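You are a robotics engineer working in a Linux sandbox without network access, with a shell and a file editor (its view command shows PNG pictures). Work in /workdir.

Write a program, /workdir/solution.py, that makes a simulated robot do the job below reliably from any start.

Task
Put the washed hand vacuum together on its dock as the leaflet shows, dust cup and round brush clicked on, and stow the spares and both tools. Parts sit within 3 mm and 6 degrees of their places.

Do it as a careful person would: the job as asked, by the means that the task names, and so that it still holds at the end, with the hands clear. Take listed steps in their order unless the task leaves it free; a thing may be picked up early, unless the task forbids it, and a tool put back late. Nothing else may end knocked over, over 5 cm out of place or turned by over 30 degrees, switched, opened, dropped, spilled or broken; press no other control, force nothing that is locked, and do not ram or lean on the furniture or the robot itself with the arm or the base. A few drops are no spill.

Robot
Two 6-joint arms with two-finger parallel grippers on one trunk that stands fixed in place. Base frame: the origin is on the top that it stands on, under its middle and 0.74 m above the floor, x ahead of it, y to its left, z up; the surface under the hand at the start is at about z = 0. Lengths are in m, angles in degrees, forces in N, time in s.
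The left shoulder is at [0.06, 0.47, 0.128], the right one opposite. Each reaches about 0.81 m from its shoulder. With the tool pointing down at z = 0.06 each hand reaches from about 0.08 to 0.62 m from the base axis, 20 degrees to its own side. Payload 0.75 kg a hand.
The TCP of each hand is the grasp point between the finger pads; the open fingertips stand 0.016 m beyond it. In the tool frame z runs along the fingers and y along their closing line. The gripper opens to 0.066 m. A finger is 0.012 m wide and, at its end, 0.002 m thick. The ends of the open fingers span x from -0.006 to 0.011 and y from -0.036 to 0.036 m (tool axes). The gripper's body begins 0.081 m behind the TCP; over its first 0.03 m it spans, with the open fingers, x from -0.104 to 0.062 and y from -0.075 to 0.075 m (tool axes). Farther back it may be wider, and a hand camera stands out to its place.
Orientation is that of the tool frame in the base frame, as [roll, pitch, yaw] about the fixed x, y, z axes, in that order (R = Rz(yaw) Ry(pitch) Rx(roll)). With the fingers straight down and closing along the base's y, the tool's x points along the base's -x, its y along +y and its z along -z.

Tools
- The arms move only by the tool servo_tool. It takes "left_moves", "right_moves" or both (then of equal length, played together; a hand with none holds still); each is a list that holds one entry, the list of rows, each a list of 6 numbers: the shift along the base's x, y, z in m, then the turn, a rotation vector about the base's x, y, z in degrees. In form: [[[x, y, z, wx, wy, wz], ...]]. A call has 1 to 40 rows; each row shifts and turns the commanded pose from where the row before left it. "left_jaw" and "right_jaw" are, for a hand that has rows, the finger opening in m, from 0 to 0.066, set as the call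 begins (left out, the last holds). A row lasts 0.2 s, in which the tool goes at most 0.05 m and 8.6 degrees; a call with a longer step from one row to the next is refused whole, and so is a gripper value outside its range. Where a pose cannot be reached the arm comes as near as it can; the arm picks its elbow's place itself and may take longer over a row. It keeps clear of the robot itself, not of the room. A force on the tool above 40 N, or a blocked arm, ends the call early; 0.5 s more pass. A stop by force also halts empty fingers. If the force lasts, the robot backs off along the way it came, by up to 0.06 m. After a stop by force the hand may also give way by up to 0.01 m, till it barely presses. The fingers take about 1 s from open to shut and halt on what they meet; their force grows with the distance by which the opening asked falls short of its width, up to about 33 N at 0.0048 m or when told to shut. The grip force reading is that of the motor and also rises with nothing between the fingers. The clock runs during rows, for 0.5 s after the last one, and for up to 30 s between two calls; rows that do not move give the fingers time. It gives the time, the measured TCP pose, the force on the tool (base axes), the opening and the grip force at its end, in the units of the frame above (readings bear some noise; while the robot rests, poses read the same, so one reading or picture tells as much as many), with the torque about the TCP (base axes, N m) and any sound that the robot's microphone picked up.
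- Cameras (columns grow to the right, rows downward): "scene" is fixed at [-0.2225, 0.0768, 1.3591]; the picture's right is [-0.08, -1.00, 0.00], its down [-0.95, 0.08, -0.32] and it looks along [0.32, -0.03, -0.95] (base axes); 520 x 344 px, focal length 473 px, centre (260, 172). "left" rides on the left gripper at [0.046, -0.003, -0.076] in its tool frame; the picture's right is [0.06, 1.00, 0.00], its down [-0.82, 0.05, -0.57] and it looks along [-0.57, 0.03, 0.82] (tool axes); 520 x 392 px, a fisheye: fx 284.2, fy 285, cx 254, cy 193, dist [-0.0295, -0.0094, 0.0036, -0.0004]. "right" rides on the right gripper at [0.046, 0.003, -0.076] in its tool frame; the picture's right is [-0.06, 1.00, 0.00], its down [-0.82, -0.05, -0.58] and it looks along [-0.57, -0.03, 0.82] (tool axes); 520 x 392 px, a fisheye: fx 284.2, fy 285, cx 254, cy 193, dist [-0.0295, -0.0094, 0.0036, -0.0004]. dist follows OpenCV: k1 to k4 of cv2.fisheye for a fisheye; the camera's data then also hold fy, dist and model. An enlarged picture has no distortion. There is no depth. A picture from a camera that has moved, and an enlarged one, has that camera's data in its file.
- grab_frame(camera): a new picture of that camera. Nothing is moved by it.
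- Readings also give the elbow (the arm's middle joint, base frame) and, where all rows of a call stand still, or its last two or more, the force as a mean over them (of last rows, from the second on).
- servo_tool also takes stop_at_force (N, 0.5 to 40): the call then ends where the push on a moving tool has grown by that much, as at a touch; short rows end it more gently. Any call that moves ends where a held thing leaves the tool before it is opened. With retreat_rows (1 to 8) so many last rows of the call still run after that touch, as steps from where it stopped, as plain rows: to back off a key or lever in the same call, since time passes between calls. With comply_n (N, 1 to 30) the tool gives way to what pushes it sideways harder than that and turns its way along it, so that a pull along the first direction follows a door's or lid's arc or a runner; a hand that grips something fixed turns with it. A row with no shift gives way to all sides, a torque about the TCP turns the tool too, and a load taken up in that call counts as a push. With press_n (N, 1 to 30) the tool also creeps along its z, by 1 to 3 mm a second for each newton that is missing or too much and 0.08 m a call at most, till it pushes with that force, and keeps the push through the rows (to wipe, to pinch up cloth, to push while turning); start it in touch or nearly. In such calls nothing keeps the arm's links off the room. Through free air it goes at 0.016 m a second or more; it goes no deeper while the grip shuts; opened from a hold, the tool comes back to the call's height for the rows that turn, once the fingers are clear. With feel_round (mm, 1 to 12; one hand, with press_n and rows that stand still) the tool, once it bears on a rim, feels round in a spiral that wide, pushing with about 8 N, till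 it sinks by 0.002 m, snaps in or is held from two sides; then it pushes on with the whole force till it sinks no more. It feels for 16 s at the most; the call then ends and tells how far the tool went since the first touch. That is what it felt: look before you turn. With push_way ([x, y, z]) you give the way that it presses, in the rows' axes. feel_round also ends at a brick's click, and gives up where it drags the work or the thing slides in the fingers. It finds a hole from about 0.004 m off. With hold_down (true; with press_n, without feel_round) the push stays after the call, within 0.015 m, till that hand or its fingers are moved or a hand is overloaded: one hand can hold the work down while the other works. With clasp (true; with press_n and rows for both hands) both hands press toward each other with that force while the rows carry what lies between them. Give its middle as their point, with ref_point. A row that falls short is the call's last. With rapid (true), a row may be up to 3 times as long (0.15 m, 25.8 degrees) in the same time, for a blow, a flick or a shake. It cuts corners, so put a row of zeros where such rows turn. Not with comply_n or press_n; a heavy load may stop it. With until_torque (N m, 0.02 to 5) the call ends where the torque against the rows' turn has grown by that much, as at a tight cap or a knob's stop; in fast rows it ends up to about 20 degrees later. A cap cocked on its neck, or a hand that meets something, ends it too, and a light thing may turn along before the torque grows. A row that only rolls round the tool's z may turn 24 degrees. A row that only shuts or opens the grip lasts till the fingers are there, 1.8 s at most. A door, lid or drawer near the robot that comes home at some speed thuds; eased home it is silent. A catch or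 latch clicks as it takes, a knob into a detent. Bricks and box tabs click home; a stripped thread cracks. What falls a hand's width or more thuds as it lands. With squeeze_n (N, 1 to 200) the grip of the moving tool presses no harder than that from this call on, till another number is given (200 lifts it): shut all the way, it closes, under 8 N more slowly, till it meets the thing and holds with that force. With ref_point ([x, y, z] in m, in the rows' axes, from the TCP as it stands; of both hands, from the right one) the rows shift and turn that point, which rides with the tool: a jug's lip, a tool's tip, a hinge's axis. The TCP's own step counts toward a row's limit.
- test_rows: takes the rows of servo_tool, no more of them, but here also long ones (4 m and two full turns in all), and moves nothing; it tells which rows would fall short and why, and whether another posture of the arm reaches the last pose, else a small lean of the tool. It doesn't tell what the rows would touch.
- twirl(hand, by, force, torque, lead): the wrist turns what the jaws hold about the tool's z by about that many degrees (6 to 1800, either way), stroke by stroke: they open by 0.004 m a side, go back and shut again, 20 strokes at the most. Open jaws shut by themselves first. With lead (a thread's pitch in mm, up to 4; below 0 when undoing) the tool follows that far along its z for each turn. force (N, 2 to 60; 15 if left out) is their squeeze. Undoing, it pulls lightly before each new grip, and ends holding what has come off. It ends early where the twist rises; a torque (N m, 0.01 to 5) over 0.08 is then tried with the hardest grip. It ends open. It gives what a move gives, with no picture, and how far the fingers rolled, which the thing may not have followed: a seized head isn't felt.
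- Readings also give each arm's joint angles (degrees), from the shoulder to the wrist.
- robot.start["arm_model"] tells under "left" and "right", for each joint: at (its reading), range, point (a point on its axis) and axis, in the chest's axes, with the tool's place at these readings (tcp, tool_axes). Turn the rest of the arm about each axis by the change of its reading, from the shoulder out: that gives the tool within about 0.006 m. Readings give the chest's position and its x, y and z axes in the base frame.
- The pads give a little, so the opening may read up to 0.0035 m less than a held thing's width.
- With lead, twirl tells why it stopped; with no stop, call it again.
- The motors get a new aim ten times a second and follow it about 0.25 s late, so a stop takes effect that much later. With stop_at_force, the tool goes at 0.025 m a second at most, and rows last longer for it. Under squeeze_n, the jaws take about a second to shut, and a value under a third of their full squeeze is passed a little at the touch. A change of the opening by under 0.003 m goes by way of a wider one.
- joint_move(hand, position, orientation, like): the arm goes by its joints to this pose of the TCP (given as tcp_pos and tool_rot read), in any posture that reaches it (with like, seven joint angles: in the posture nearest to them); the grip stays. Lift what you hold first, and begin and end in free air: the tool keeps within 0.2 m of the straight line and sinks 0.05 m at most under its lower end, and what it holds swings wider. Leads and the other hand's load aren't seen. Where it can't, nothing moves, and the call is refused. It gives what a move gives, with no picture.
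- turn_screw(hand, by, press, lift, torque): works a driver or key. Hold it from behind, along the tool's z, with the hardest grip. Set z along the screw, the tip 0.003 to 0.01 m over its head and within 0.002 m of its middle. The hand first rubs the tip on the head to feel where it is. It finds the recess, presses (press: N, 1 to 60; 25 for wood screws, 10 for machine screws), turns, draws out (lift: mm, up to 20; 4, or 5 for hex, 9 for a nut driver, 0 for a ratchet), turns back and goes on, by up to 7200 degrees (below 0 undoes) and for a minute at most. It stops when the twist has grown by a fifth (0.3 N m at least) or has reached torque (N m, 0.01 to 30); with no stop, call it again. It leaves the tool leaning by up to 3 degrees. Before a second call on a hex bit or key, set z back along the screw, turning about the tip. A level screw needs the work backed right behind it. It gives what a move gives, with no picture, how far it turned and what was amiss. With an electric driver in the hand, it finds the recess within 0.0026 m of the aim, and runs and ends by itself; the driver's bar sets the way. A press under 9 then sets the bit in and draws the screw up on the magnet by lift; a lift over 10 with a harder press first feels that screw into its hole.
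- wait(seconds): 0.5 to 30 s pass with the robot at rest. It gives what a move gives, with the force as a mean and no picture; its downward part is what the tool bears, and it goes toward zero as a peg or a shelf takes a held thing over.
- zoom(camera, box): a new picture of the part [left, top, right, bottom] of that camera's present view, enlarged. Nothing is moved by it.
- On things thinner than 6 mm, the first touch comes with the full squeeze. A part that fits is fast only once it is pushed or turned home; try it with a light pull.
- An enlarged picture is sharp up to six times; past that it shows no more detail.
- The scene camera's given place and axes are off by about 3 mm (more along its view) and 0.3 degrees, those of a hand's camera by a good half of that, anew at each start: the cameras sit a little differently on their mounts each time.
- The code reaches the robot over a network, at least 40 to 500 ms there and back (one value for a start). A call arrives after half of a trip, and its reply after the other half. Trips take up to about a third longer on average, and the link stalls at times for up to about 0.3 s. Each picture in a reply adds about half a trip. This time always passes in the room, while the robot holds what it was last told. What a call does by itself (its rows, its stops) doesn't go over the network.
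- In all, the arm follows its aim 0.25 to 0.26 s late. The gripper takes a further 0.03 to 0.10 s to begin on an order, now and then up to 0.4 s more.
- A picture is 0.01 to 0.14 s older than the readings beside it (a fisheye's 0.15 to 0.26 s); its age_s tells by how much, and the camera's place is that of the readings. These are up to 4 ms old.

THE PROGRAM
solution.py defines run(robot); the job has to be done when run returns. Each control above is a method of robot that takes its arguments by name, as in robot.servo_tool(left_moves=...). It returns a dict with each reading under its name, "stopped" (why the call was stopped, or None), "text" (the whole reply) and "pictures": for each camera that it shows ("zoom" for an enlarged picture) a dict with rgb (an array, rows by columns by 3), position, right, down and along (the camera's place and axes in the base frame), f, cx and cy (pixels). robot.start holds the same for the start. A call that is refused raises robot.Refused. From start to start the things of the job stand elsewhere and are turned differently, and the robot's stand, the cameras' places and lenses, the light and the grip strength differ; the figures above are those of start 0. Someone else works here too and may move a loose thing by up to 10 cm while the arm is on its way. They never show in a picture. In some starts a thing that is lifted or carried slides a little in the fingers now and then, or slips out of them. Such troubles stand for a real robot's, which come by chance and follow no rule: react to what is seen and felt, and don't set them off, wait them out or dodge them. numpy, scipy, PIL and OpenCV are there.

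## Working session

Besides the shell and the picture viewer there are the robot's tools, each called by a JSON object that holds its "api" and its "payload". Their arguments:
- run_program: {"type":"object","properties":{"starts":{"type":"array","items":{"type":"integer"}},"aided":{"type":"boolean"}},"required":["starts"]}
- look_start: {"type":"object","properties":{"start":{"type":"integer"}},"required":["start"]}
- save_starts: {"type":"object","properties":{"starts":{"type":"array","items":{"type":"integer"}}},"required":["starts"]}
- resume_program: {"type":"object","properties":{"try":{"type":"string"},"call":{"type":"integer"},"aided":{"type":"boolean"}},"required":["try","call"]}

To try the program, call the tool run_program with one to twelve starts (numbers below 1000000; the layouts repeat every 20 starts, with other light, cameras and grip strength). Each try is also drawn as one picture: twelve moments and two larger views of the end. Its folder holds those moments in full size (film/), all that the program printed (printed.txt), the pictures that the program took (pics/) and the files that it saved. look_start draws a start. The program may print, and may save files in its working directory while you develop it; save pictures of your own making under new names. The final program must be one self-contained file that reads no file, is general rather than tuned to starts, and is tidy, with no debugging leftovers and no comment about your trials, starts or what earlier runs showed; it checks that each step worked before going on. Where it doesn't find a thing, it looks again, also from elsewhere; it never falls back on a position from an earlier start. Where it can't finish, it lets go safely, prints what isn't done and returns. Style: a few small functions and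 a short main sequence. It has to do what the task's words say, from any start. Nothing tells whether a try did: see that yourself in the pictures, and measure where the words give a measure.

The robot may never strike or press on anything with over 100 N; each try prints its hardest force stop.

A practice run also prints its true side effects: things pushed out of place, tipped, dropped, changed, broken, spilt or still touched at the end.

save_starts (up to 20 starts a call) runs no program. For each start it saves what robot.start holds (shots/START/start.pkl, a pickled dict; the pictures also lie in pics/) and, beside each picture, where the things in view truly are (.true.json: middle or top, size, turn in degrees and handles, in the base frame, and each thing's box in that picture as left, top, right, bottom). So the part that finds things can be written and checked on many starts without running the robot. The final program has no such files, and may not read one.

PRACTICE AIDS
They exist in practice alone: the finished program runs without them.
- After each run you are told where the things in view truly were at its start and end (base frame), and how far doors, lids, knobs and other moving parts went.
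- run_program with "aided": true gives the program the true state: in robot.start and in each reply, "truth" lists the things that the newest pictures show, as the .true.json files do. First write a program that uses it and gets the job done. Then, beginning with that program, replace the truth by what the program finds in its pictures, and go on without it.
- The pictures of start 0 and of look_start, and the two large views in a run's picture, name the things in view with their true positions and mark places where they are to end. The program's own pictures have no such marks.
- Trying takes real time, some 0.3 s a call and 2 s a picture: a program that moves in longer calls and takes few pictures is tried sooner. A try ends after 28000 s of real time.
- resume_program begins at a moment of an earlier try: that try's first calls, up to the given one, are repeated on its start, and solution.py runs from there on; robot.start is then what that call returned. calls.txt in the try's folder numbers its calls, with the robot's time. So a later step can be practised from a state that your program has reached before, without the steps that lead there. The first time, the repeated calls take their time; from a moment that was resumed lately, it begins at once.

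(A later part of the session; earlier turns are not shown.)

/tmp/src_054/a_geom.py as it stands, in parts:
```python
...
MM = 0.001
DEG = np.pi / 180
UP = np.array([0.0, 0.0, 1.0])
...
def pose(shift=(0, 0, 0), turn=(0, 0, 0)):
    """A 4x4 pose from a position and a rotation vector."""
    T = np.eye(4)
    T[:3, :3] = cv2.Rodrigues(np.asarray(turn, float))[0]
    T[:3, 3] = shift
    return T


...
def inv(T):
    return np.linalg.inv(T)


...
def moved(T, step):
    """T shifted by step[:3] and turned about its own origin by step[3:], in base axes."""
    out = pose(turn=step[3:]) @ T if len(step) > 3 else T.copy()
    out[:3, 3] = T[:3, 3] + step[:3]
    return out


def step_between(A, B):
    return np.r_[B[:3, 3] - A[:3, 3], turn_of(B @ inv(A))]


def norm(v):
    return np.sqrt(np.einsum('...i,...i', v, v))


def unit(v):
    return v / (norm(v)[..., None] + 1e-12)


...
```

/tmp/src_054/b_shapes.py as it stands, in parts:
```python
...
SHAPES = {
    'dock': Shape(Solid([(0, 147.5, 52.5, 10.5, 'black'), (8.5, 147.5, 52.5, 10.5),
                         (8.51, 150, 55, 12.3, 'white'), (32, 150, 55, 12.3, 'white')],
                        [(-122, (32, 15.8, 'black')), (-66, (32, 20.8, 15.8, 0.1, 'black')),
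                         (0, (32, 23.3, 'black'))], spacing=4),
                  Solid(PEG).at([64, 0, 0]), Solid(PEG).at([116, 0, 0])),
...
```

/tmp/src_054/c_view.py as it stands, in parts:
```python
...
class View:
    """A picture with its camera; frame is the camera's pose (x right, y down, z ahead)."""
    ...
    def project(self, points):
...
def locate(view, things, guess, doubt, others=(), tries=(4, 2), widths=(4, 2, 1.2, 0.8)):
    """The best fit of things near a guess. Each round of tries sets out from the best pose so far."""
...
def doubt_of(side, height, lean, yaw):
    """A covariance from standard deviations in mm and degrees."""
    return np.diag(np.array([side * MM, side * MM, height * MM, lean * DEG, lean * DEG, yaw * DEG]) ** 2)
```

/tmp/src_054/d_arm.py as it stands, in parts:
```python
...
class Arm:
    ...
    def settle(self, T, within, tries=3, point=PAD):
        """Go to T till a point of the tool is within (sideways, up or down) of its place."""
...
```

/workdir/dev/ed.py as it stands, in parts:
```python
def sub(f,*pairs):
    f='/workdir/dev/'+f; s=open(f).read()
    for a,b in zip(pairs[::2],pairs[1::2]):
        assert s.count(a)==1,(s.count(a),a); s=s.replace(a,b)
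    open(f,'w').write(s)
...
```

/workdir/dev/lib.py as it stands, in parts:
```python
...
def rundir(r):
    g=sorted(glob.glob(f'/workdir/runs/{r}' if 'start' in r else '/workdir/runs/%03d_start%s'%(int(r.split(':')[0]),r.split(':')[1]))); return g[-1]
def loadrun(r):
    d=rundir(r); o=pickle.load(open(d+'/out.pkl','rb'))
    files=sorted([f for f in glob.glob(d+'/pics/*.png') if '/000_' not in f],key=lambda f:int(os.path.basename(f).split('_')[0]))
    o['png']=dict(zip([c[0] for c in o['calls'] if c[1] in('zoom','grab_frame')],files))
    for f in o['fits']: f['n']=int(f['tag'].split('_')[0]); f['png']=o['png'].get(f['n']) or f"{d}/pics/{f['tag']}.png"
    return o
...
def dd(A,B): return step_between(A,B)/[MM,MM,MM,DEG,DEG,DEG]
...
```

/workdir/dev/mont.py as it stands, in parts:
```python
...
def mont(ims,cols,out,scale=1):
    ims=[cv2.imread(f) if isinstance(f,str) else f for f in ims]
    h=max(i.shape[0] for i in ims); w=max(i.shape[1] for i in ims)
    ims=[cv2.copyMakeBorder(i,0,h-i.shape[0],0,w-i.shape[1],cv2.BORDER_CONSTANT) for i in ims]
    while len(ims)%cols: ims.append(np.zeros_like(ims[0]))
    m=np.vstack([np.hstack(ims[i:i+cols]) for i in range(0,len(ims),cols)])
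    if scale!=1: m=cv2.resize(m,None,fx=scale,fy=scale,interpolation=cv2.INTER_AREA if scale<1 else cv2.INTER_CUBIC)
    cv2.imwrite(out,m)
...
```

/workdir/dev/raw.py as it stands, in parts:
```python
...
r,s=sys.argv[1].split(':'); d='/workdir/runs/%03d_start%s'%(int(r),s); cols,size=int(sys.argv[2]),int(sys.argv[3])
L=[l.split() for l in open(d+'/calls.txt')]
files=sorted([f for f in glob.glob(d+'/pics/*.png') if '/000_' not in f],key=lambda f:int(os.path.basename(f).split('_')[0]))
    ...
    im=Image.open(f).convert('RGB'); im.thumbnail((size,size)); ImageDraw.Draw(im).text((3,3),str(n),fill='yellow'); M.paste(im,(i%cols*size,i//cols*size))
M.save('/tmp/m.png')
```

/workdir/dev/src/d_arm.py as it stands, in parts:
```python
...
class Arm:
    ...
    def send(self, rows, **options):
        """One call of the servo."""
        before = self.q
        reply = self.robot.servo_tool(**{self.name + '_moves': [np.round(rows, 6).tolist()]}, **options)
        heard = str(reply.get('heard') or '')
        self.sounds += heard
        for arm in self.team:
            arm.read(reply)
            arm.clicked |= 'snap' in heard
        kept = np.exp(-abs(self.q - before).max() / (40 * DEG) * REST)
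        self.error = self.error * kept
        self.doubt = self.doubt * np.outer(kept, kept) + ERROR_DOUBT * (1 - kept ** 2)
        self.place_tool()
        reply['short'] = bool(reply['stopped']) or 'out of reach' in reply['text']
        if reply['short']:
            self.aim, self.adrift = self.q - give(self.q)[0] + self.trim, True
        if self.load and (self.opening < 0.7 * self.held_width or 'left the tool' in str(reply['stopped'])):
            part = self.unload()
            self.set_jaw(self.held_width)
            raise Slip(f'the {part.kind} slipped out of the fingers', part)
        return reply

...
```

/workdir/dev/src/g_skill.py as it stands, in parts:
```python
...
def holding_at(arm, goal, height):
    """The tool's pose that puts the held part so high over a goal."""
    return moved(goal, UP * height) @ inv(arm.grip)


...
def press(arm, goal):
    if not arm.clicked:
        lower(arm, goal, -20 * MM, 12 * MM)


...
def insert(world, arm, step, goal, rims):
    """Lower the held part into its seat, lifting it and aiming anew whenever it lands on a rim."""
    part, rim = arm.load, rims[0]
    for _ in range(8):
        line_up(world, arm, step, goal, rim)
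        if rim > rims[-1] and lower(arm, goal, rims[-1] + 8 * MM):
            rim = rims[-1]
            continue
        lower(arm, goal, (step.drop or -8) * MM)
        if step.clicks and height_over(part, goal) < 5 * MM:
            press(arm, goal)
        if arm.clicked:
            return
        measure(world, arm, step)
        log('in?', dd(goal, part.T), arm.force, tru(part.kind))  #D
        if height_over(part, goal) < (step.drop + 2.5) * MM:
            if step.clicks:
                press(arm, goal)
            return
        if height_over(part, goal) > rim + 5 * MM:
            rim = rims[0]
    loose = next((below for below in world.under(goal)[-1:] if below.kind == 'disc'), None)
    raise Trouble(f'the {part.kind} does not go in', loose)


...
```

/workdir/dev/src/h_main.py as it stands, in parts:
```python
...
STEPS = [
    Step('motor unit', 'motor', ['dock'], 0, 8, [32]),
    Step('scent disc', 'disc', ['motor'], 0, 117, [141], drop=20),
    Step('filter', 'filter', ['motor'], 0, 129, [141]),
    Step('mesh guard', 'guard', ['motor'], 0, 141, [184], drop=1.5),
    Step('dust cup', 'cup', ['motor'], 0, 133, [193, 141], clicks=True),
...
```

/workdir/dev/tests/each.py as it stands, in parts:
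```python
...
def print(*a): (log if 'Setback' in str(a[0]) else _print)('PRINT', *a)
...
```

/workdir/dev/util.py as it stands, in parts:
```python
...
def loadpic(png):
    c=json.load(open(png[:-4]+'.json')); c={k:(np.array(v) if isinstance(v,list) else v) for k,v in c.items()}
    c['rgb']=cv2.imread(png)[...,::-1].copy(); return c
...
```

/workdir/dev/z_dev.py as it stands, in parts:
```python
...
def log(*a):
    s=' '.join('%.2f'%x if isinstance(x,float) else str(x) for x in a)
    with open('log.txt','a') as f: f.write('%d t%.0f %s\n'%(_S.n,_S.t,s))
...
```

{"api": "run_program", "payload": {"starts": [320,321,322,323,324,325,326,327,328,329]}}

```text
start 320: the program ran to its end; ended at 1157 s after 653 calls; force stops 0; side effects: none; picture: runs/058_start320/film.png
truly, at the start (base frame, m): charging dock middle [0.348, 0.055, 0.026], turned -70.0 degrees; motor unit middle [0.271, 0.321, 0.067], turned -169.0 degrees; scent disc middle [0.177, 0.055, 0.006], turned 124.0 degrees; pleated filter middle [0.192, 0.304, 0.028], turned 110.0 degrees; mesh guard middle [0.512, -0.278, 0.026], turned 123.0 degrees; spare battery middle [0.135, -0.169, 0.031], turned -19.0 degrees; pleated filter middle [0.128, 0.228, 0.028], turned 161.0 degrees; crevice tool middle [0.308, -0.173, 0.058], turned 11.0 degrees; upholstery tool middle [0.463, -0.209, 0.03], turned -88.0 degrees; dust cup middle [0.098, 0.034, 0.053], turned -85.0 degrees; round dusting brush middle [0.221, -0.228, 0.028], turned -166.0 degrees; leaflet middle [0.583, 0.04, 0.133], turned -90.0 degrees
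truly, at the end (base frame, m): charging dock middle [0.348, 0.055, 0.026], turned -70.0 degrees; motor unit middle [0.347, 0.056, 0.075], turned 161.0 degrees; pleated filter middle [0.307, 0.17, 0.036], turned 128.0 degrees; mesh guard middle [0.347, 0.057, 0.167], turned 131.0 degrees; spare battery middle [0.326, 0.118, 0.039], turned -71.0 degrees; crevice tool middle [0.368, -0.005, 0.09], turned 110.0 degrees; upholstery tool middle [0.387, -0.054, 0.062], turned -71.0 degrees; dust cup middle [0.347, 0.056, 0.186], turned -52.0 degrees; round dusting brush middle [0.347, 0.056, 0.247], turned 123.0 degrees
The hand vacuum is together on its dock, and the spares and tools are stowed.

start 321: the program ran to its end; ended at 1130 s after 854 calls; force stops 0; side effects: none; picture: runs/058_start321/film.png
truly, at the start (base frame, m): charging dock middle [0.33, 0.05, 0.026], turned -86.0 degrees; motor unit middle [0.186, 0.061, 0.067], turned -115.0 degrees; scent disc middle [0.178, -0.065, 0.006], turned -32.0 degrees; pleated filter middle [0.139, 0.244, 0.028], turned 131.0 degrees; mesh guard middle [0.305, -0.256, 0.026], turned 91.0 degrees; spare battery middle [0.34, -0.167, 0.031], turned 76.0 degrees; pleated filter middle [0.308, 0.364, 0.028], turned -179.0 degrees; crevice tool middle [0.108, 0.022, 0.058], turned 103.0 degrees; upholstery tool middle [0.426, -0.334, 0.03], turned -113.0 degrees; dust cup middle [0.488, 0.221, 0.053], turned 102.0 degrees; round dusting brush middle [0.147, -0.207, 0.028], turned 42.0 degrees; leaflet middle [0.546, -0.066, 0.133], turned -83.0 degrees
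truly, at the end (base frame, m): charging dock middle [0.33, 0.05, 0.026], turned -86.0 degrees; motor unit middle [0.331, 0.049, 0.075], turned -127.0 degrees; pleated filter middle [0.322, 0.171, 0.036], turned 162.0 degrees; mesh guard middle [0.329, 0.05, 0.167], turned 65.0 degrees; spare battery middle [0.326, 0.116, 0.039], turned 95.0 degrees; crevice tool middle [0.335, -0.014, 0.09], turned 94.0 degrees; upholstery tool middle [0.339, -0.066, 0.062], turned -86.0 degrees; dust cup middle [0.331, 0.049, 0.186], turned 124.0 degrees; round dusting brush middle [0.331, 0.049, 0.247], turned 74.0 degrees
Setback: the motor slipped out of the fingers.
Setback: the cup slipped out of the fingers.
The hand vacuum is together on its dock, and the spares and tools are stowed.

start 322: the program ran to its end; ended at 855 s after 554 calls; force stops 0; side effects: none; picture: runs/058_start322/film.png
truly, at the start (base frame, m): charging dock middle [0.352, 0.112, 0.026], turned -87.0 degrees; motor unit middle [0.218, 0.276, 0.067], turned 2.0 degrees; scent disc middle [0.378, -0.139, 0.006], turned 21.0 degrees; pleated filter middle [0.375, 0.309, 0.028], turned -118.0 degrees; mesh guard middle [0.225, 0.182, 0.026], turned 108.0 degrees; spare battery middle [0.241, 0.102, 0.031], turned 34.0 degrees; pleated filter middle [0.472, 0.191, 0.028], turned 76.0 degrees; crevice tool middle [0.129, -0.019, 0.058], turned -68.0 degrees; upholstery tool middle [0.253, -0.004, 0.03], turned 0.0 degrees; dust cup middle [0.503, 0.443, 0.053], turned 11.0 degrees; round dusting brush middle [0.454, -0.211, 0.028], turned -12.0 degrees; leaflet middle [0.618, 0.103, 0.133], turned -89.0 degrees
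truly, at the end (base frame, m): charging dock middle [0.353, 0.112, 0.026], turned -87.0 degrees; motor unit middle [0.353, 0.111, 0.075], turned -8.0 degrees; pleated filter middle [0.347, 0.233, 0.036], turned -130.0 degrees; mesh guard middle [0.351, 0.109, 0.167], turned 124.0 degrees; spare battery middle [0.349, 0.177, 0.039], turned -86.0 degrees; crevice tool middle [0.356, 0.048, 0.09], turned -87.0 degrees; upholstery tool middle [0.358, -0.003, 0.062], turned 93.0 degrees; dust cup middle [0.353, 0.111, 0.186], turned -27.0 degrees; round dusting brush middle [0.353, 0.111, 0.247], turned 95.0 degrees
The hand vacuum is together on its dock, and the spares and tools are stowed.

start 323: the program ran to its end; ended at 822 s after 559 calls; force stops 0; side effects: none; picture: runs/058_start323/film.png
truly, at the start (base frame, m): charging dock middle [0.334, -0.06, 0.026], turned -90.0 degrees; motor unit middle [0.366, 0.159, 0.067], turned -124.0 degrees; scent disc middle [0.445, 0.13, 0.006], turned -98.0 degrees; pleated filter middle [0.225, 0.034, 0.028], turned 153.0 degrees; mesh guard middle [0.432, -0.283, 0.026], turned -143.0 degrees; spare battery middle [0.156, 0.049, 0.031], turned 25.0 degrees; pleated filter middle [0.35, 0.348, 0.028], turned -63.0 degrees; crevice tool middle [0.295, -0.368, 0.058], turned 112.0 degrees; upholstery tool middle [0.157, -0.255, 0.03], turned -141.0 degrees; dust cup middle [0.192, 0.203, 0.053], turned -158.0 degrees; round dusting brush middle [0.441, 0.012, 0.028], turned -174.0 degrees; leaflet middle [0.583, -0.06, 0.133], turned -90.0 degrees
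truly, at the end (base frame, m): charging dock middle [0.334, -0.06, 0.026], turned -90.0 degrees; motor unit middle [0.335, -0.061, 0.075], turned -139.0 degrees; mesh guard middle [0.334, -0.061, 0.167], turned -94.0 degrees; spare battery middle [0.335, 0.005, 0.039], turned 90.0 degrees; pleated filter middle [0.335, 0.061, 0.036], turned -141.0 degrees; crevice tool middle [0.334, -0.123, 0.09], turned -90.0 degrees; upholstery tool middle [0.334, -0.176, 0.062], turned -90.0 degrees; dust cup middle [0.335, -0.061, 0.186], turned -176.0 degrees; round dusting brush middle [0.335, -0.061, 0.247], turned -147.0 degrees
The hand vacuum is together on its dock, and the spares and tools are stowed.

start 324: the program ran to its end; ended at 778 s after 611 calls; force stops 0; side effects: none; picture: runs/058_start324/film.png
truly, at the start (base frame, m): charging dock middle [0.353, 0.026, 0.026], turned 89.0 degrees; motor unit middle [0.199, 0.092, 0.067], turned 23.0 degrees; scent disc middle [0.148, 0.0, 0.006], turned 162.0 degrees; pleated filter middle [0.064, 0.219, 0.028], turned -149.0 degrees; mesh guard middle [0.221, 0.272, 0.026], turned 77.0 degrees; spare battery middle [0.32, -0.203, 0.031], turned 130.0 degrees; pleated filter middle [0.176, -0.13, 0.028], turned -96.0 degrees; crevice tool middle [0.418, -0.183, 0.058], turned -156.0 degrees; upholstery tool middle [0.221, -0.041, 0.03], turned 18.0 degrees; dust cup middle [0.336, 0.23, 0.053], turned -25.0 degrees; round dusting brush middle [0.347, -0.286, 0.028], turned -131.0 degrees; leaflet middle [0.564, 0.016, 0.133], turned -92.0 degrees
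truly, at the end (base frame, m): charging dock middle [0.353, 0.026, 0.026], turned 89.0 degrees; motor unit middle [0.352, 0.026, 0.075], turned 32.0 degrees; mesh guard middle [0.352, 0.025, 0.167], turned 6.0 degrees; spare battery middle [0.352, -0.039, 0.039], turned -91.0 degrees; pleated filter middle [0.35, -0.095, 0.036], turned -88.0 degrees; crevice tool middle [0.354, 0.089, 0.09], turned -91.0 degrees; upholstery tool middle [0.356, 0.142, 0.062], turned -92.0 degrees; dust cup middle [0.352, 0.026, 0.186], turned -74.0 degrees; round dusting brush middle [0.352, 0.026, 0.247], turned 153.0 degrees
Setback: the filter is not where it was.
The hand vacuum is together on its dock, and the spares and tools are stowed.

start 325: the program ran to its end; ended at 1005 s after 629 calls; force stops 0; side effects: none; picture: runs/058_start325/film.png
truly, at the start (base frame, m): charging dock middle [0.334, 0.04, 0.026], turned -90.0 degrees; motor unit middle [0.219, 0.308, 0.067], turned 1.0 degrees; scent disc middle [0.432, -0.059, 0.006], turned 61.0 degrees; pleated filter middle [0.158, 0.117, 0.028], turned 169.0 degrees; mesh guard middle [0.284, -0.18, 0.026], turned -130.0 degrees; spare battery middle [0.36, -0.157, 0.031], turned -7.0 degrees; pleated filter middle [0.223, 0.167, 0.028], turned 151.0 degrees; crevice tool middle [0.241, 0.004, 0.058], turned 6.0 degrees; upholstery tool middle [0.309, -0.256, 0.03], turned -5.0 degrees; dust cup middle [0.305, 0.326, 0.053], turned -70.0 degrees; round dusting brush middle [0.1, -0.037, 0.028], turned -96.0 degrees; leaflet middle [0.573, -0.004, 0.133], turned -88.0 degrees
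truly, at the end (base frame, m): charging dock middle [0.334, 0.04, 0.026], turned -90.0 degrees; motor unit middle [0.334, 0.039, 0.075], turned -13.0 degrees; mesh guard middle [0.334, 0.039, 0.167], turned -71.0 degrees; spare battery middle [0.333, 0.106, 0.039], turned 90.0 degrees; pleated filter middle [0.335, 0.161, 0.036], turned 123.0 degrees; crevice tool middle [0.334, -0.023, 0.09], turned 90.0 degrees; upholstery tool middle [0.334, -0.076, 0.062], turned 90.0 degrees; dust cup middle [0.334, 0.039, 0.186], turned -118.0 degrees; round dusting brush middle [0.334, 0.039, 0.247], turned -21.0 degrees
The hand vacuum is together on its dock, and the spares and tools are stowed.

start 326: the program ran to its end; ended at 715 s after 563 calls; force stops 0; side effects: none; picture: runs/058_start326/film.png
truly, at the start (base frame, m): charging dock middle [0.384, 0.05, 0.026], turned -83.0 degrees; motor unit middle [0.411, 0.43, 0.067], turned -81.0 degrees; scent disc middle [0.217, 0.261, 0.006], turned -89.0 degrees; pleated filter middle [0.43, 0.316, 0.028], turned 50.0 degrees; mesh guard middle [0.253, 0.17, 0.026], turned -54.0 degrees; spare battery middle [0.199, 0.049, 0.031], turned 74.0 degrees; pleated filter middle [0.301, 0.314, 0.028], turned 4.0 degrees; crevice tool middle [0.221, -0.139, 0.058], turned 173.0 degrees; upholstery tool middle [0.307, -0.233, 0.03], turned -29.0 degrees; dust cup middle [0.16, 0.162, 0.053], turned 26.0 degrees; round dusting brush middle [0.244, -0.046, 0.028], turned 80.0 degrees; leaflet middle [0.576, 0.015, 0.133], turned -90.0 degrees
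truly, at the end (base frame, m): charging dock middle [0.385, 0.05, 0.026], turned -83.0 degrees; motor unit middle [0.384, 0.05, 0.075], turned -136.0 degrees; mesh guard middle [0.385, 0.05, 0.167], turned -6.0 degrees; spare battery middle [0.377, 0.115, 0.039], turned 97.0 degrees; pleated filter middle [0.371, 0.17, 0.036], turned -5.0 degrees; crevice tool middle [0.391, -0.014, 0.09], turned -83.0 degrees; upholstery tool middle [0.398, -0.065, 0.062], turned -84.0 degrees; dust cup middle [0.384, 0.05, 0.186], turned 18.0 degrees; round dusting brush middle [0.384, 0.05, 0.247], turned 72.0 degrees
The hand vacuum is together on its dock, and the spares and tools are stowed.

start 327: the program ran to its end; ended at 1324 s after 870 calls; force stops 0; side effects: none; picture: runs/058_start327/film.png
truly, at the start (base frame, m): charging dock middle [0.345, 0.02, 0.026], turned -91.0 degrees; motor unit middle [0.477, 0.181, 0.067], turned -154.0 degrees; scent disc middle [0.384, 0.269, 0.006], turned -24.0 degrees; pleated filter middle [0.264, 0.256, 0.028], turned -69.0 degrees; mesh guard middle [0.164, 0.089, 0.026], turned 160.0 degrees; spare battery middle [0.222, -0.334, 0.031], turned -35.0 degrees; pleated filter middle [0.173, -0.037, 0.028], turned 155.0 degrees; crevice tool middle [0.249, -0.027, 0.058], turned 89.0 degrees; upholstery tool middle [0.384, -0.18, 0.03], turned -13.0 degrees; dust cup middle [0.535, 0.331, 0.053], turned 59.0 degrees; round dusting brush middle [0.399, -0.27, 0.028], turned -89.0 degrees; leaflet middle [0.633, -0.01, 0.133], turned -90.0 degrees
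truly, at the end (base frame, m): charging dock middle [0.345, 0.02, 0.026], turned -91.0 degrees; motor unit middle [0.346, 0.019, 0.075], turned 174.0 degrees; pleated filter middle [0.349, 0.141, 0.036], turned -40.0 degrees; mesh guard middle [0.347, 0.019, 0.167], turned -158.0 degrees; spare battery middle [0.348, 0.085, 0.039], turned 89.0 degrees; crevice tool middle [0.345, -0.044, 0.09], turned 89.0 degrees; upholstery tool middle [0.342, -0.097, 0.062], turned 88.0 degrees; dust cup middle [0.346, 0.019, 0.186], turned 24.0 degrees; round dusting brush middle [0.346, 0.019, 0.247], turned -167.0 degrees
Setback: the disc slipped out of the fingers.
Setback: the battery slipped out of the fingers.
Setback: the battery slipped out of the fingers.
The hand vacuum is together on its dock, and the spares and tools are stowed.

start 328: the program ran to its end; ended at 743 s after 592 calls; force stops 0; side effects: none; picture: runs/058_start328/film.png
truly, at the start (base frame, m): charging dock middle [0.425, -0.053, 0.026], turned -90.0 degrees; motor unit middle [0.169, 0.091, 0.067], turned -46.0 degrees; scent disc middle [0.401, 0.264, 0.006], turned -60.0 degrees; pleated filter middle [0.557, 0.302, 0.028], turned -68.0 degrees; mesh guard middle [0.088, -0.127, 0.026], turned 123.0 degrees; spare battery middle [0.14, -0.278, 0.031], turned 20.0 degrees; pleated filter middle [0.29, 0.178, 0.028], turned -108.0 degrees; crevice tool middle [0.398, -0.362, 0.058], turned -92.0 degrees; upholstery tool middle [0.335, -0.385, 0.03], turned 73.0 degrees; dust cup middle [0.213, 0.2, 0.053], turned 114.0 degrees; round dusting brush middle [0.286, -0.119, 0.028], turned 48.0 degrees; leaflet middle [0.621, -0.036, 0.133], turned -87.0 degrees
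truly, at the end (base frame, m): charging dock middle [0.425, -0.053, 0.026], turned -90.0 degrees; motor unit middle [0.425, -0.053, 0.075], turned -74.0 degrees; mesh guard middle [0.426, -0.051, 0.167], turned 31.0 degrees; spare battery middle [0.425, 0.013, 0.039], turned 90.0 degrees; pleated filter middle [0.426, 0.068, 0.036], turned -65.0 degrees; crevice tool middle [0.425, -0.116, 0.09], turned -89.0 degrees; upholstery tool middle [0.425, -0.168, 0.062], turned 90.0 degrees; dust cup middle [0.425, -0.053, 0.186], turned 76.0 degrees; round dusting brush middle [0.425, -0.053, 0.247], turned 136.0 degrees
The hand vacuum is together on its dock, and the spares and tools are stowed.

start 329: the program ran to its end; ended at 777 s after 631 calls; force stops 0; side effects: none; picture: runs/058_start329/film.png
truly, at the start (base frame, m): charging dock middle [0.239, 0.045, 0.026], turned 90.0 degrees; motor unit middle [0.308, 0.426, 0.067], turned 111.0 degrees; scent disc middle [0.15, 0.254, 0.006], turned -129.0 degrees; pleated filter middle [0.234, 0.33, 0.028], turned 14.0 degrees; mesh guard middle [0.088, 0.243, 0.026], turned 12.0 degrees; spare battery middle [0.116, 0.162, 0.031], turned 56.0 degrees; pleated filter middle [0.355, 0.244, 0.028], turned 124.0 degrees; crevice tool middle [0.356, -0.002, 0.058], turned -96.0 degrees; upholstery tool middle [0.088, 0.02, 0.03], turned 41.0 degrees; dust cup middle [0.007, 0.251, 0.053], turned -29.0 degrees; round dusting brush middle [0.298, -0.18, 0.028], turned 172.0 degrees; leaflet middle [0.52, 0.12, 0.133], turned -92.0 degrees
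truly, at the end (base frame, m): charging dock middle [0.239, 0.045, 0.026], turned 90.0 degrees; motor unit middle [0.239, 0.044, 0.075], turned 64.0 degrees; pleated filter middle [0.24, -0.076, 0.036], turned -168.0 degrees; mesh guard middle [0.239, 0.043, 0.167], turned 88.0 degrees; spare battery middle [0.239, -0.021, 0.039], turned 90.0 degrees; crevice tool middle [0.239, 0.108, 0.09], turned -90.0 degrees; upholstery tool middle [0.239, 0.161, 0.062], turned 91.0 degrees; dust cup middle [0.239, 0.044, 0.186], turned 6.0 degrees; round dusting brush middle [0.239, 0.044, 0.247], turned -111.0 degrees
The hand vacuum is together on its dock, and the spares and tools are stowed.
```

```bash
cd /workdir/dev; export OPENBLAS_NUM_THREADS=1; cat > gtrack.py <<'E'
from lib import *
np.set_printoptions(precision=1,suppress=True)
d=rundir(sys.argv[1]); M=pose([float(sys.argv[2]),float(sys.argv[3]),.008]); a,b=int(sys.argv[4]),int(sys.argv[5])
L=[l.split() for l in open(d+'/calls.txt')]
s=''.join({'servo_tool':'s','grab_frame':'g','zoom':'z'}.get(l[3],'?') for l in L); print(a,s[a-1:b])
files=sorted([f for f in glob.glob(d+'/pics/*.png') if '/000_' not in f],key=lambda f:int(os.path.basename(f).split('_')[0]))
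P={int(l[0]):f for l,f in zip([l for l in L if l[3] in('zoom','grab_frame')],files) if l[3]=='zoom'}
goal=M@pose([0,0,.133]); dd=lambda A,B: step_between(A,B)/[MM,MM,MM,DEG,DEG,DEG]; ims=[]
for n in [n for n in P if a<=n<=b]:
    v=View(loadpic(P[n]))
    if norm(v.frame[:3,3]-goal[:3,3])>0.35 or not 0<v.project(goal[:3,3])[0]<v.rgb.shape[1]: continue
    f=locate(v,[(SHAPES['motor'],np.eye(4))],M,doubt_of(14,14,3,.1),[(SHAPES['guard'],goal)])
    if f.score<0.3: continue
    v.frame=M@inv(f.T)@v.frame
    g=max((locate(v,[(SHAPES['guard'],np.eye(4))],moved(goal,UP*h),doubt_of(3,4,2,1),[(SHAPES['motor'],M)]) for h in (0,.052)),key=lambda g:g.score)
    print(n,round(f.score,2),round(g.score,2),dd(goal,g.T),'ray',unit(goal[:3,3]-v.frame[:3,3]))
    im=cv2.imread(P[n]); cv2.putText(im,str(n),(10,30),0,1,(0,0,255),2); ims.append(im)
mont(ims,4,'/tmp/m.png',0.6)
E
timeout 400 python3 gtrack.py 58:322 .353 .111 200 330
```

```text
200 sssssssssssssssssssgzsssszssgzzzzzzzzssgsgszszssgsgsggzssgzsgzsssssssssssssssssgzsssssssssssssgzzzzzzzsgsgszszssgsgssggzsssgzssssss
220 0.72 0.58 [-0.8 -0.8  2.3 -0.1 -0.1  0. ] ray [ 0.4  0.8 -0.5]
225 0.72 0.53 [-0.9 -0.4 -0.5  0.  -0.  -0. ] ray [ 0.4  0.8 -0.5]
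254 0.7 0.5 [-0.8 -0.1 -0.7  0.  -0.1 -0. ] ray [ 0.4  0.8 -0.4]
258 0.71 0.53 [-0.8 -0.1 -0.6  0.1 -0.  -0. ] ray [ 0.4  0.8 -0.4]
261 0.71 0.51 [-0.9 -0.3 -0.7 -0.7  0.3 -0. ] ray [ 0.4  0.8 -0.4]
280 0.68 0.32 [-1.1 -0.6 -0.2  0.2 -0.1 -0. ] ray [ 0.4  0.8 -0.4]
```

View /tmp/m.png

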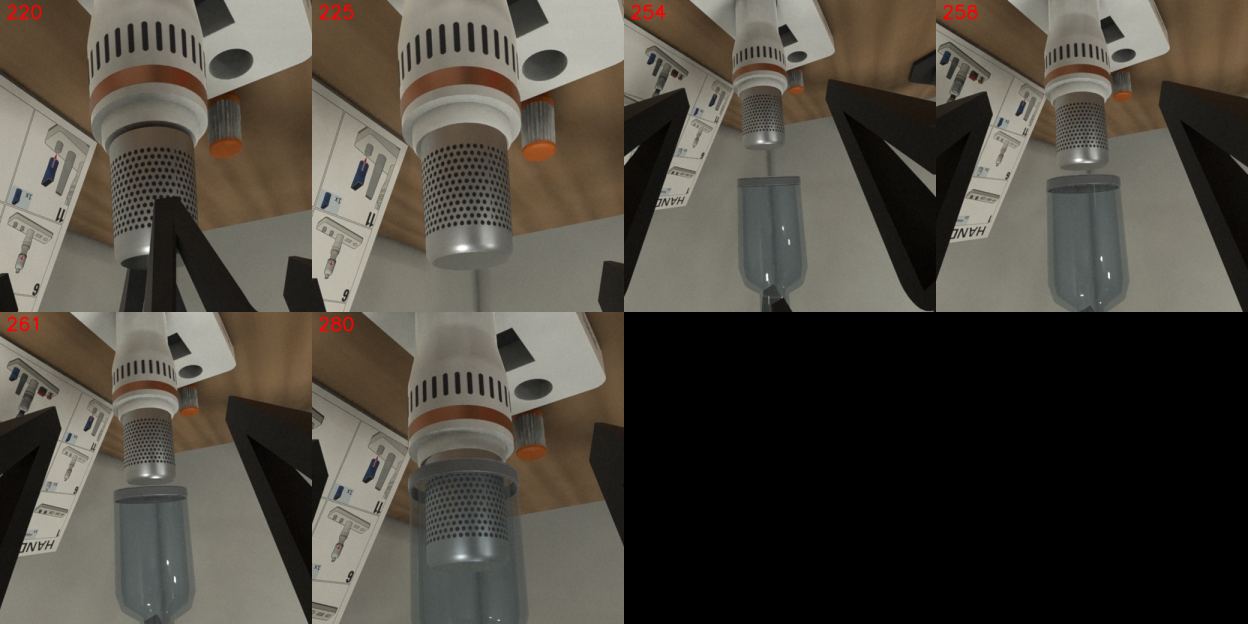

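```bash
cd /workdir/dev; python3 - <<'E'
from ed import *
sub('src/g_skill.py',"""            if step.clicks:
                press(arm, goal)
            return
""","""            if step.clicks:
                press(arm, goal)
            elif part.kind == 'guard':
                # Its seat leaves it much play, so the hand has to centre it.
                arm.settle(holding_at(arm, goal, step.drop * MM), (0.6 * MM, 2.5 * MM), 6, arm.grip[:3, 3])
                log('centred', dd(goal, part.T))  #D
            return
""")
sub('src/h_main.py',"drop=1.5","drop=2")
E
cat > tests/upto.py <<'E'
del STEPS[6:]
E
python3 build.py upto
```

```text
1995 lines
```

{"api": "run_program", "payload": {"starts": [322,320,327,328,329,279,238,321], "aided": true}}

```text
start 322: the program ran to its end; ended at 529 s after 350 calls; force stops 0; side effects: none; picture: runs/059_start322/film.png
truly, at the start (base frame, m): charging dock middle [0.352, 0.112, 0.026], turned -87.0 degrees; motor unit middle [0.218, 0.276, 0.067], turned 2.0 degrees; scent disc middle [0.378, -0.139, 0.006], turned 21.0 degrees; pleated filter middle [0.375, 0.309, 0.028], turned -118.0 degrees; mesh guard middle [0.225, 0.182, 0.026], turned 108.0 degrees; spare battery middle [0.241, 0.102, 0.031], turned 34.0 degrees; pleated filter middle [0.472, 0.191, 0.028], turned 76.0 degrees; crevice tool middle [0.129, -0.019, 0.058], turned -68.0 degrees; upholstery tool middle [0.253, -0.004, 0.03], turned 0.0 degrees; dust cup middle [0.503, 0.443, 0.053], turned 11.0 degrees; round dusting brush middle [0.454, -0.211, 0.028], turned -12.0 degrees; leaflet middle [0.618, 0.103, 0.133], turned -89.0 degrees
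truly, at the end (base frame, m): charging dock middle [0.352, 0.112, 0.026], turned -87.0 degrees; motor unit middle [0.353, 0.111, 0.075], turned -8.0 degrees; pleated filter middle [0.375, 0.309, 0.028], turned -118.0 degrees; mesh guard middle [0.353, 0.111, 0.167], turned 117.0 degrees; spare battery middle [0.241, 0.102, 0.031], turned 34.0 degrees; crevice tool middle [0.129, -0.019, 0.058], turned -68.0 degrees; upholstery tool middle [0.253, -0.004, 0.03], turned 0.0 degrees; dust cup middle [0.353, 0.111, 0.186], turned -22.0 degrees; round dusting brush middle [0.353, 0.111, 0.247], turned 94.0 degrees
The hand vacuum is together on its dock, and the spares and tools are stowed.
calls 350 sim 524 real 620 cpu 50

start 320: the program ran to its end; ended at 620 s after 360 calls; force stops 0; side effects: none; picture: runs/059_start320/film.png
truly, at the start (base frame, m): charging dock middle [0.348, 0.055, 0.026], turned -70.0 degrees; motor unit middle [0.271, 0.321, 0.067], turned -169.0 degrees; scent disc middle [0.177, 0.055, 0.006], turned 124.0 degrees; pleated filter middle [0.192, 0.304, 0.028], turned 110.0 degrees; mesh guard middle [0.512, -0.278, 0.026], turned 123.0 degrees; spare battery middle [0.135, -0.169, 0.031], turned -19.0 degrees; pleated filter middle [0.128, 0.228, 0.028], turned 161.0 degrees; crevice tool middle [0.308, -0.173, 0.058], turned 11.0 degrees; upholstery tool middle [0.463, -0.209, 0.03], turned -88.0 degrees; dust cup middle [0.098, 0.034, 0.053], turned -85.0 degrees; round dusting brush middle [0.221, -0.228, 0.028], turned -166.0 degrees; leaflet middle [0.583, 0.04, 0.133], turned -90.0 degrees
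truly, at the end (base frame, m): charging dock middle [0.348, 0.055, 0.026], turned -70.0 degrees; motor unit middle [0.348, 0.055, 0.075], turned 160.0 degrees; pleated filter middle [0.192, 0.304, 0.028], turned 110.0 degrees; mesh guard middle [0.348, 0.056, 0.167], turned 131.0 degrees; spare battery middle [0.135, -0.169, 0.031], turned -19.0 degrees; crevice tool middle [0.308, -0.173, 0.058], turned 11.0 degrees; upholstery tool middle [0.463, -0.209, 0.03], turned -88.0 degrees; dust cup middle [0.348, 0.055, 0.186], turned -54.0 degrees; round dusting brush middle [0.348, 0.055, 0.247], turned 122.0 degrees
The hand vacuum is together on its dock, and the spares and tools are stowed.
calls 360 sim 614 real 668 cpu 51

start 327: the program ran to its end; ended at 496 s after 351 calls; force stops 0; side effects: none; picture: runs/059_start327/film.png
truly, at the start (base frame, m): charging dock middle [0.345, 0.02, 0.026], turned -91.0 degrees; motor unit middle [0.477, 0.181, 0.067], turned -154.0 degrees; scent disc middle [0.384, 0.269, 0.006], turned -24.0 degrees; pleated filter middle [0.264, 0.256, 0.028], turned -69.0 degrees; mesh guard middle [0.164, 0.089, 0.026], turned 160.0 degrees; spare battery middle [0.222, -0.334, 0.031], turned -35.0 degrees; pleated filter middle [0.173, -0.037, 0.028], turned 155.0 degrees; crevice tool middle [0.249, -0.027, 0.058], turned 89.0 degrees; upholstery tool middle [0.384, -0.18, 0.03], turned -13.0 degrees; dust cup middle [0.535, 0.331, 0.053], turned 59.0 degrees; round dusting brush middle [0.399, -0.27, 0.028], turned -89.0 degrees; leaflet middle [0.633, -0.01, 0.133], turned -90.0 degrees
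truly, at the end (base frame, m): charging dock middle [0.345, 0.02, 0.026], turned -91.0 degrees; motor unit middle [0.346, 0.019, 0.075], turned 174.0 degrees; pleated filter middle [0.264, 0.256, 0.028], turned -69.0 degrees; mesh guard middle [0.347, 0.017, 0.167], turned -164.0 degrees; spare battery middle [0.222, -0.334, 0.031], turned -35.0 degrees; crevice tool middle [0.249, -0.027, 0.058], turned 89.0 degrees; upholstery tool middle [0.384, -0.18, 0.03], turned -13.0 degrees; dust cup middle [0.346, 0.019, 0.186], turned 25.0 degrees; round dusting brush middle [0.346, 0.019, 0.247], turned -164.0 degrees
The hand vacuum is together on its dock, and the spares and tools are stowed.
calls 351 sim 492 real 594 cpu 47

start 328: the program ran to its end; ended at 446 s after 362 calls; force stops 0; side effects: none; picture: runs/059_start328/film.png
truly, at the start (base frame, m): charging dock middle [0.425, -0.053, 0.026], turned -90.0 degrees; motor unit middle [0.169, 0.091, 0.067], turned -46.0 degrees; scent disc middle [0.401, 0.264, 0.006], turned -60.0 degrees; pleated filter middle [0.557, 0.302, 0.028], turned -68.0 degrees; mesh guard middle [0.088, -0.127, 0.026], turned 123.0 degrees; spare battery middle [0.14, -0.278, 0.031], turned 20.0 degrees; pleated filter middle [0.29, 0.178, 0.028], turned -108.0 degrees; crevice tool middle [0.398, -0.362, 0.058], turned -92.0 degrees; upholstery tool middle [0.335, -0.385, 0.03], turned 73.0 degrees; dust cup middle [0.213, 0.2, 0.053], turned 114.0 degrees; round dusting brush middle [0.286, -0.119, 0.028], turned 48.0 degrees; leaflet middle [0.621, -0.036, 0.133], turned -87.0 degrees
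truly, at the end (base frame, m): charging dock middle [0.425, -0.053, 0.026], turned -90.0 degrees; motor unit middle [0.426, -0.053, 0.075], turned -74.0 degrees; mesh guard middle [0.426, -0.051, 0.167], turned 21.0 degrees; spare battery middle [0.14, -0.278, 0.031], turned 20.0 degrees; pleated filter middle [0.29, 0.178, 0.028], turned -108.0 degrees; crevice tool middle [0.398, -0.362, 0.058], turned -92.0 degrees; upholstery tool middle [0.335, -0.385, 0.03], turned 73.0 degrees; dust cup middle [0.426, -0.053, 0.186], turned 78.0 degrees; round dusting brush middle [0.426, -0.053, 0.247], turned 136.0 degrees
The hand vacuum is together on its dock, and the spares and tools are stowed.
calls 362 sim 445 real 575 cpu 52

start 329: the program ran to its end; ended at 423 s after 356 calls; force stops 0; side effects: none; picture: runs/059_start329/film.png
truly, at the start (base frame, m): charging dock middle [0.239, 0.045, 0.026], turned 90.0 degrees; motor unit middle [0.308, 0.426, 0.067], turned 111.0 degrees; scent disc middle [0.15, 0.254, 0.006], turned -129.0 degrees; pleated filter middle [0.234, 0.33, 0.028], turned 14.0 degrees; mesh guard middle [0.088, 0.243, 0.026], turned 12.0 degrees; spare battery middle [0.116, 0.162, 0.031], turned 56.0 degrees; pleated filter middle [0.355, 0.244, 0.028], turned 124.0 degrees; crevice tool middle [0.356, -0.002, 0.058], turned -96.0 degrees; upholstery tool middle [0.088, 0.02, 0.03], turned 41.0 degrees; dust cup middle [0.007, 0.251, 0.053], turned -29.0 degrees; round dusting brush middle [0.298, -0.18, 0.028], turned 172.0 degrees; leaflet middle [0.52, 0.12, 0.133], turned -92.0 degrees
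truly, at the end (base frame, m): charging dock middle [0.239, 0.045, 0.026], turned 90.0 degrees; motor unit middle [0.24, 0.044, 0.075], turned 64.0 degrees; pleated filter middle [0.234, 0.33, 0.028], turned 14.0 degrees; mesh guard middle [0.239, 0.045, 0.167], turned 88.0 degrees; spare battery middle [0.116, 0.162, 0.031], turned 56.0 degrees; crevice tool middle [0.356, -0.002, 0.058], turned -96.0 degrees; upholstery tool middle [0.088, 0.02, 0.03], turned 41.0 degrees; dust cup middle [0.24, 0.044, 0.186], turned 4.0 degrees; round dusting brush middle [0.24, 0.044, 0.247], turned -112.0 degrees
The hand vacuum is together on its dock, and the spares and tools are stowed.
calls 356 sim 422 real 552 cpu 48

start 279: the program ran to its end; ended at 453 s after 347 calls; force stops 0; side effects: none; picture: runs/059_start279/film.png
truly, at the start (base frame, m): charging dock middle [0.37, -0.015, 0.026], turned -91.0 degrees; motor unit middle [0.18, 0.154, 0.067], turned -60.0 degrees; scent disc middle [0.263, -0.051, 0.006], turned -82.0 degrees; pleated filter middle [0.507, 0.292, 0.028], turned -164.0 degrees; mesh guard middle [0.177, 0.267, 0.026], turned 92.0 degrees; spare battery middle [0.47, -0.232, 0.031], turned -95.0 degrees; pleated filter middle [0.302, 0.224, 0.028], turned 36.0 degrees; crevice tool middle [0.199, -0.242, 0.058], turned 154.0 degrees; upholstery tool middle [0.489, -0.362, 0.03], turned 3.0 degrees; dust cup middle [0.474, 0.219, 0.053], turned 89.0 degrees; round dusting brush middle [0.15, 0.033, 0.028], turned 70.0 degrees; leaflet middle [0.624, -0.012, 0.133], turned -92.0 degrees
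truly, at the end (base frame, m): charging dock middle [0.37, -0.015, 0.026], turned -91.0 degrees; motor unit middle [0.369, -0.016, 0.075], turned -44.0 degrees; mesh guard middle [0.369, -0.016, 0.167], turned -16.0 degrees; spare battery middle [0.47, -0.232, 0.031], turned -95.0 degrees; pleated filter middle [0.302, 0.224, 0.028], turned 36.0 degrees; crevice tool middle [0.199, -0.242, 0.058], turned 154.0 degrees; upholstery tool middle [0.489, -0.362, 0.03], turned 3.0 degrees; dust cup middle [0.369, -0.016, 0.186], turned 28.0 degrees; round dusting brush middle [0.369, -0.016, 0.247], turned 83.0 degrees
The hand vacuum is together on its dock, and the spares and tools are stowed.
calls 347 sim 451 real 563 cpu 50

start 238: the program ran to its end; ended at 542 s after 356 calls; force stops 0; side effects: none; picture: runs/059_start238/film.png
truly, at the start (base frame, m): charging dock middle [0.385, 0.028, 0.026], turned -79.0 degrees; motor unit middle [0.307, 0.24, 0.067], turned -93.0 degrees; scent disc middle [0.196, -0.053, 0.006], turned 37.0 degrees; pleated filter middle [0.242, 0.303, 0.028], turned -60.0 degrees; mesh guard middle [0.239, 0.011, 0.026], turned -165.0 degrees; spare battery middle [0.097, -0.055, 0.031], turned -57.0 degrees; pleated filter middle [0.399, 0.249, 0.028], turned 55.0 degrees; crevice tool middle [0.232, -0.13, 0.058], turned -141.0 degrees; upholstery tool middle [0.342, -0.234, 0.03], turned 78.0 degrees; dust cup middle [0.121, 0.156, 0.053], turned 91.0 degrees; round dusting brush middle [0.201, 0.097, 0.028], turned 15.0 degrees; leaflet middle [0.586, 0.042, 0.133], turned -90.0 degrees
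truly, at the end (base frame, m): charging dock middle [0.385, 0.028, 0.026], turned -79.0 degrees; motor unit middle [0.385, 0.027, 0.075], turned -94.0 degrees; pleated filter middle [0.242, 0.303, 0.028], turned -60.0 degrees; mesh guard middle [0.384, 0.028, 0.167], turned -139.0 degrees; spare battery middle [0.097, -0.055, 0.031], turned -57.0 degrees; crevice tool middle [0.232, -0.13, 0.058], turned -141.0 degrees; upholstery tool middle [0.342, -0.234, 0.03], turned 78.0 degrees; dust cup middle [0.385, 0.027, 0.186], turned 151.0 degrees; round dusting brush middle [0.385, 0.027, 0.247], turned 84.0 degrees
The hand vacuum is together on its dock, and the spares and tools are stowed.
calls 356 sim 538 real 635 cpu 51

start 321: the program ran to its end; ended at 553 s after 444 calls; force stops 0; side effects: none; picture: runs/059_start321/film.png
truly, at the start (base frame, m): charging dock middle [0.33, 0.05, 0.026], turned -86.0 degrees; motor unit middle [0.186, 0.061, 0.067], turned -115.0 degrees; scent disc middle [0.178, -0.065, 0.006], turned -32.0 degrees; pleated filter middle [0.139, 0.244, 0.028], turned 131.0 degrees; mesh guard middle [0.305, -0.256, 0.026], turned 91.0 degrees; spare battery middle [0.34, -0.167, 0.031], turned 76.0 degrees; pleated filter middle [0.308, 0.364, 0.028], turned -179.0 degrees; crevice tool middle [0.108, 0.022, 0.058], turned 103.0 degrees; upholstery tool middle [0.426, -0.334, 0.03], turned -113.0 degrees; dust cup middle [0.488, 0.221, 0.053], turned 102.0 degrees; round dusting brush middle [0.147, -0.207, 0.028], turned 42.0 degrees; leaflet middle [0.546, -0.066, 0.133], turned -83.0 degrees
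truly, at the end (base frame, m): charging dock middle [0.33, 0.05, 0.026], turned -86.0 degrees; motor unit middle [0.331, 0.05, 0.075], turned -97.0 degrees; pleated filter middle [0.139, 0.244, 0.028], turned 131.0 degrees; mesh guard middle [0.333, 0.05, 0.167], turned 65.0 degrees; spare battery middle [0.34, -0.167, 0.031], turned 76.0 degrees; crevice tool middle [0.108, 0.022, 0.058], turned 103.0 degrees; upholstery tool middle [0.426, -0.334, 0.03], turned -113.0 degrees; dust cup middle [0.331, 0.05, 0.186], turned 92.0 degrees; round dusting brush middle [0.331, 0.05, 0.247], turned 76.0 degrees
Setback: the disc slipped out of the fingers.
The hand vacuum is together on its dock, and the spares and tools are stowed.
calls 444 sim 551 real 671 cpu 66
```

```bash
cd /workdir/dev; cat > gtruth.py <<'E'
import glob,pickle,sys,numpy as np
for d in sorted(sum([glob.glob('/workdir/runs/%03d_*'%int(r)) for r in sys.argv[1:]],[])):
    o=pickle.load(open(d+'/out.pkl','rb')); seq=[]; dock=None; mot=None
    L=[l.split() for l in open(d+'/log.txt') if l[0].isdigit()]
    marks={int(w[0]):w[3] if w[2]=='=====' else w[2] if w[2]!='SOUND' else 'snap' for w in L if w[2] in('=====','centred','opened','SOUND')}
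    out=[]
    for n,name,kw,r in o['calls']:
        T={t['name']:t for t in r.get('truth') or []}
        if 'charging dock' in T: dock=np.array(T['charging dock']['centre'])
        if 'motor unit' in T: mot=np.array(T['motor unit']['centre'])
        if seq and n in marks and len([x for x in out if x=='battery'])==0: out.append(marks[n])
        if 'mesh guard' in T:
            g=np.array(T['mesh guard']['centre'])
            if abs(g[2]-.168)<.004 and np.linalg.norm((g-dock)[:2])<.01:
                e='%d,%d/%d,%d'%(*np.round((g-dock)[:2]*1000),*np.round((mot-dock)[:2]*1000))
                if not seq or seq[-1]!=e: seq.append(e); out.append('%d:%s'%(n,e))
    print(d[-12:],' '.join(out))
E
python3 gtruth.py 59; for s in 327 321 328; do r=59:$s; f=/workdir/runs/059_start$s/log.txt; a=$(grep "centred" $f | tail -1 | cut -d' ' -f1);  ./lg $r $((a-8)) $((a+6)) "in\?|centred|opened|END"; done
```

```text
059_start238 215:-1,0/0,-1 216:0,0/0,-1 219:1,-1/0,-1 centred 220:0,0/0,-1 221:-1,0/0,-1 opened 222:-1,1/0,-1 cup snap 290:0,1/1,-1 opened 291:-1,0/0,-1 brush snap 344:-2,1/0,-1 opened 345:-1,0/0,-1
059_start279 223:-1,-2/-1,-1 224:-1,-1/-1,-1 centred opened cup 290:-2,-2/-1,-1 snap 291:-2,-2/-1,-2 opened 292:-1,-1/-1,-1 brush 334:-2,-2/-1,-1 snap 335:-1,-1/-1,-1 opened
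059_start320 218:-1,0/0,0 219:-1,1/0,0 222:-1,0/0,0 224:1,-1/0,0 centred 225:-1,0/0,0 226:0,1/0,0 opened cup snap 298:1,0/0,0 opened 299:0,1/0,0 brush snap opened
059_start321 307:0,-1/1,0 308:0,0/1,0 311:-1,1/1,0 314:2,0/1,0 centred 315:0,1/1,0 316:5,0/2,0 opened 317:3,0/1,0 cup snap 384:3,-1/1,-1 opened 385:3,0/1,0 brush snap 432:3,-1/1,-1 opened 433:3,0/1,0
059_start322 218:1,-1/1,-1 219:0,-1/1,-1 222:-1,-1/1,-1 centred 223:1,-1/1,-1 opened cup snap 290:2,-2/1,-1 opened 291:0,-1/1,-1 brush 334:1,-1/1,-1 335:0,-1/1,-1 336:1,-1/1,-1 snap 338:0,-1/1,-1 opened 339:1,-1/1,-1
059_start327 216:0,0/1,-1 centred 221:1,0/1,-1 222:2,-3/1,-1 opened cup snap opened brush 333:2,-2/1,-1 334:2,-3/1,-1 335:3,-2/1,-1 337:2,-2/1,-1 338:3,-2/1,-1 snap 339:3,-1/1,0 opened 340:2,-3/1,-1
059_start328 223:0,1/1,0 224:1,1/1,0 227:-1,0/1,0 centred 228:0,1/1,0 229:1,1/1,0 opened 230:1,2/1,0 cup 299:0,3/1,0 snap 300:1,2/1,0 opened brush snap 350:0,3/1,0 opened 351:1,2/1,0
059_start329 215:-1,0/1,-1 216:0,0/1,-1 219:1,0/1,-1 221:0,-2/1,-1 centred 222:0,-1/1,-1 opened cup 292:0,0/1,0 293:0,0/1,-1 snap opened brush 341:0,0/1,0 342:0,0/1,-1 snap 344:0,0/1,0 opened 345:0,0/1,-1
220 in? [-0.84 0.85 0.5 0.0 0.3 -0.4] [1.8 -2.1 3.] guard xyz [345, 20, 167] yaw -163.0 tilt 0 foot 141
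221 centred [-0.04 0.24 0.3 0.0 0.1 -0.4]
223 opened [1.14 -2.13 0.4 -0.5 -0.2 0.0]
226 END [1.95 -0.85 -0.5 0.1 -0.2 135.0] True guard xyz [347, 17, 167] yaw -164.0 tilt 0 foot 141
310 in? [0.48 -1.23 0.1 -0.6 -0.1 0.3] [-1.6 -3. 0.6] guard xyz [330, 50, 168] yaw 66.0 tilt 0 foot 142
315 centred [-0.18 0.32 1.0 -0.0 0.1 -0.2]
317 opened [5.22 -1.2 1.51 -0.3 -1.7 -0.7]
320 END [2.65 -0.7 -0.43 -0.2 0.0 60.1] True guard xyz [333, 50, 167] yaw 65.0 tilt 0 foot 141
226 in? [0.12 0.71 -0.3 0.0 -0.1 -0.5] [7.3 9.2 2.9] guard xyz [426, -52, 167] yaw 21.0 tilt 0 foot 141
228 centred [0.06 0.37 3. 0.0 0.0 -0.0]
230 opened [0.13 1.22 0.6 0.3 -0.3 0.1]
233 END [0.86 0.67 -0.9 -0.0 -0.1 0.2] True guard xyz [426, -51, 167] yaw 21.0 tilt 0 foot 141
```

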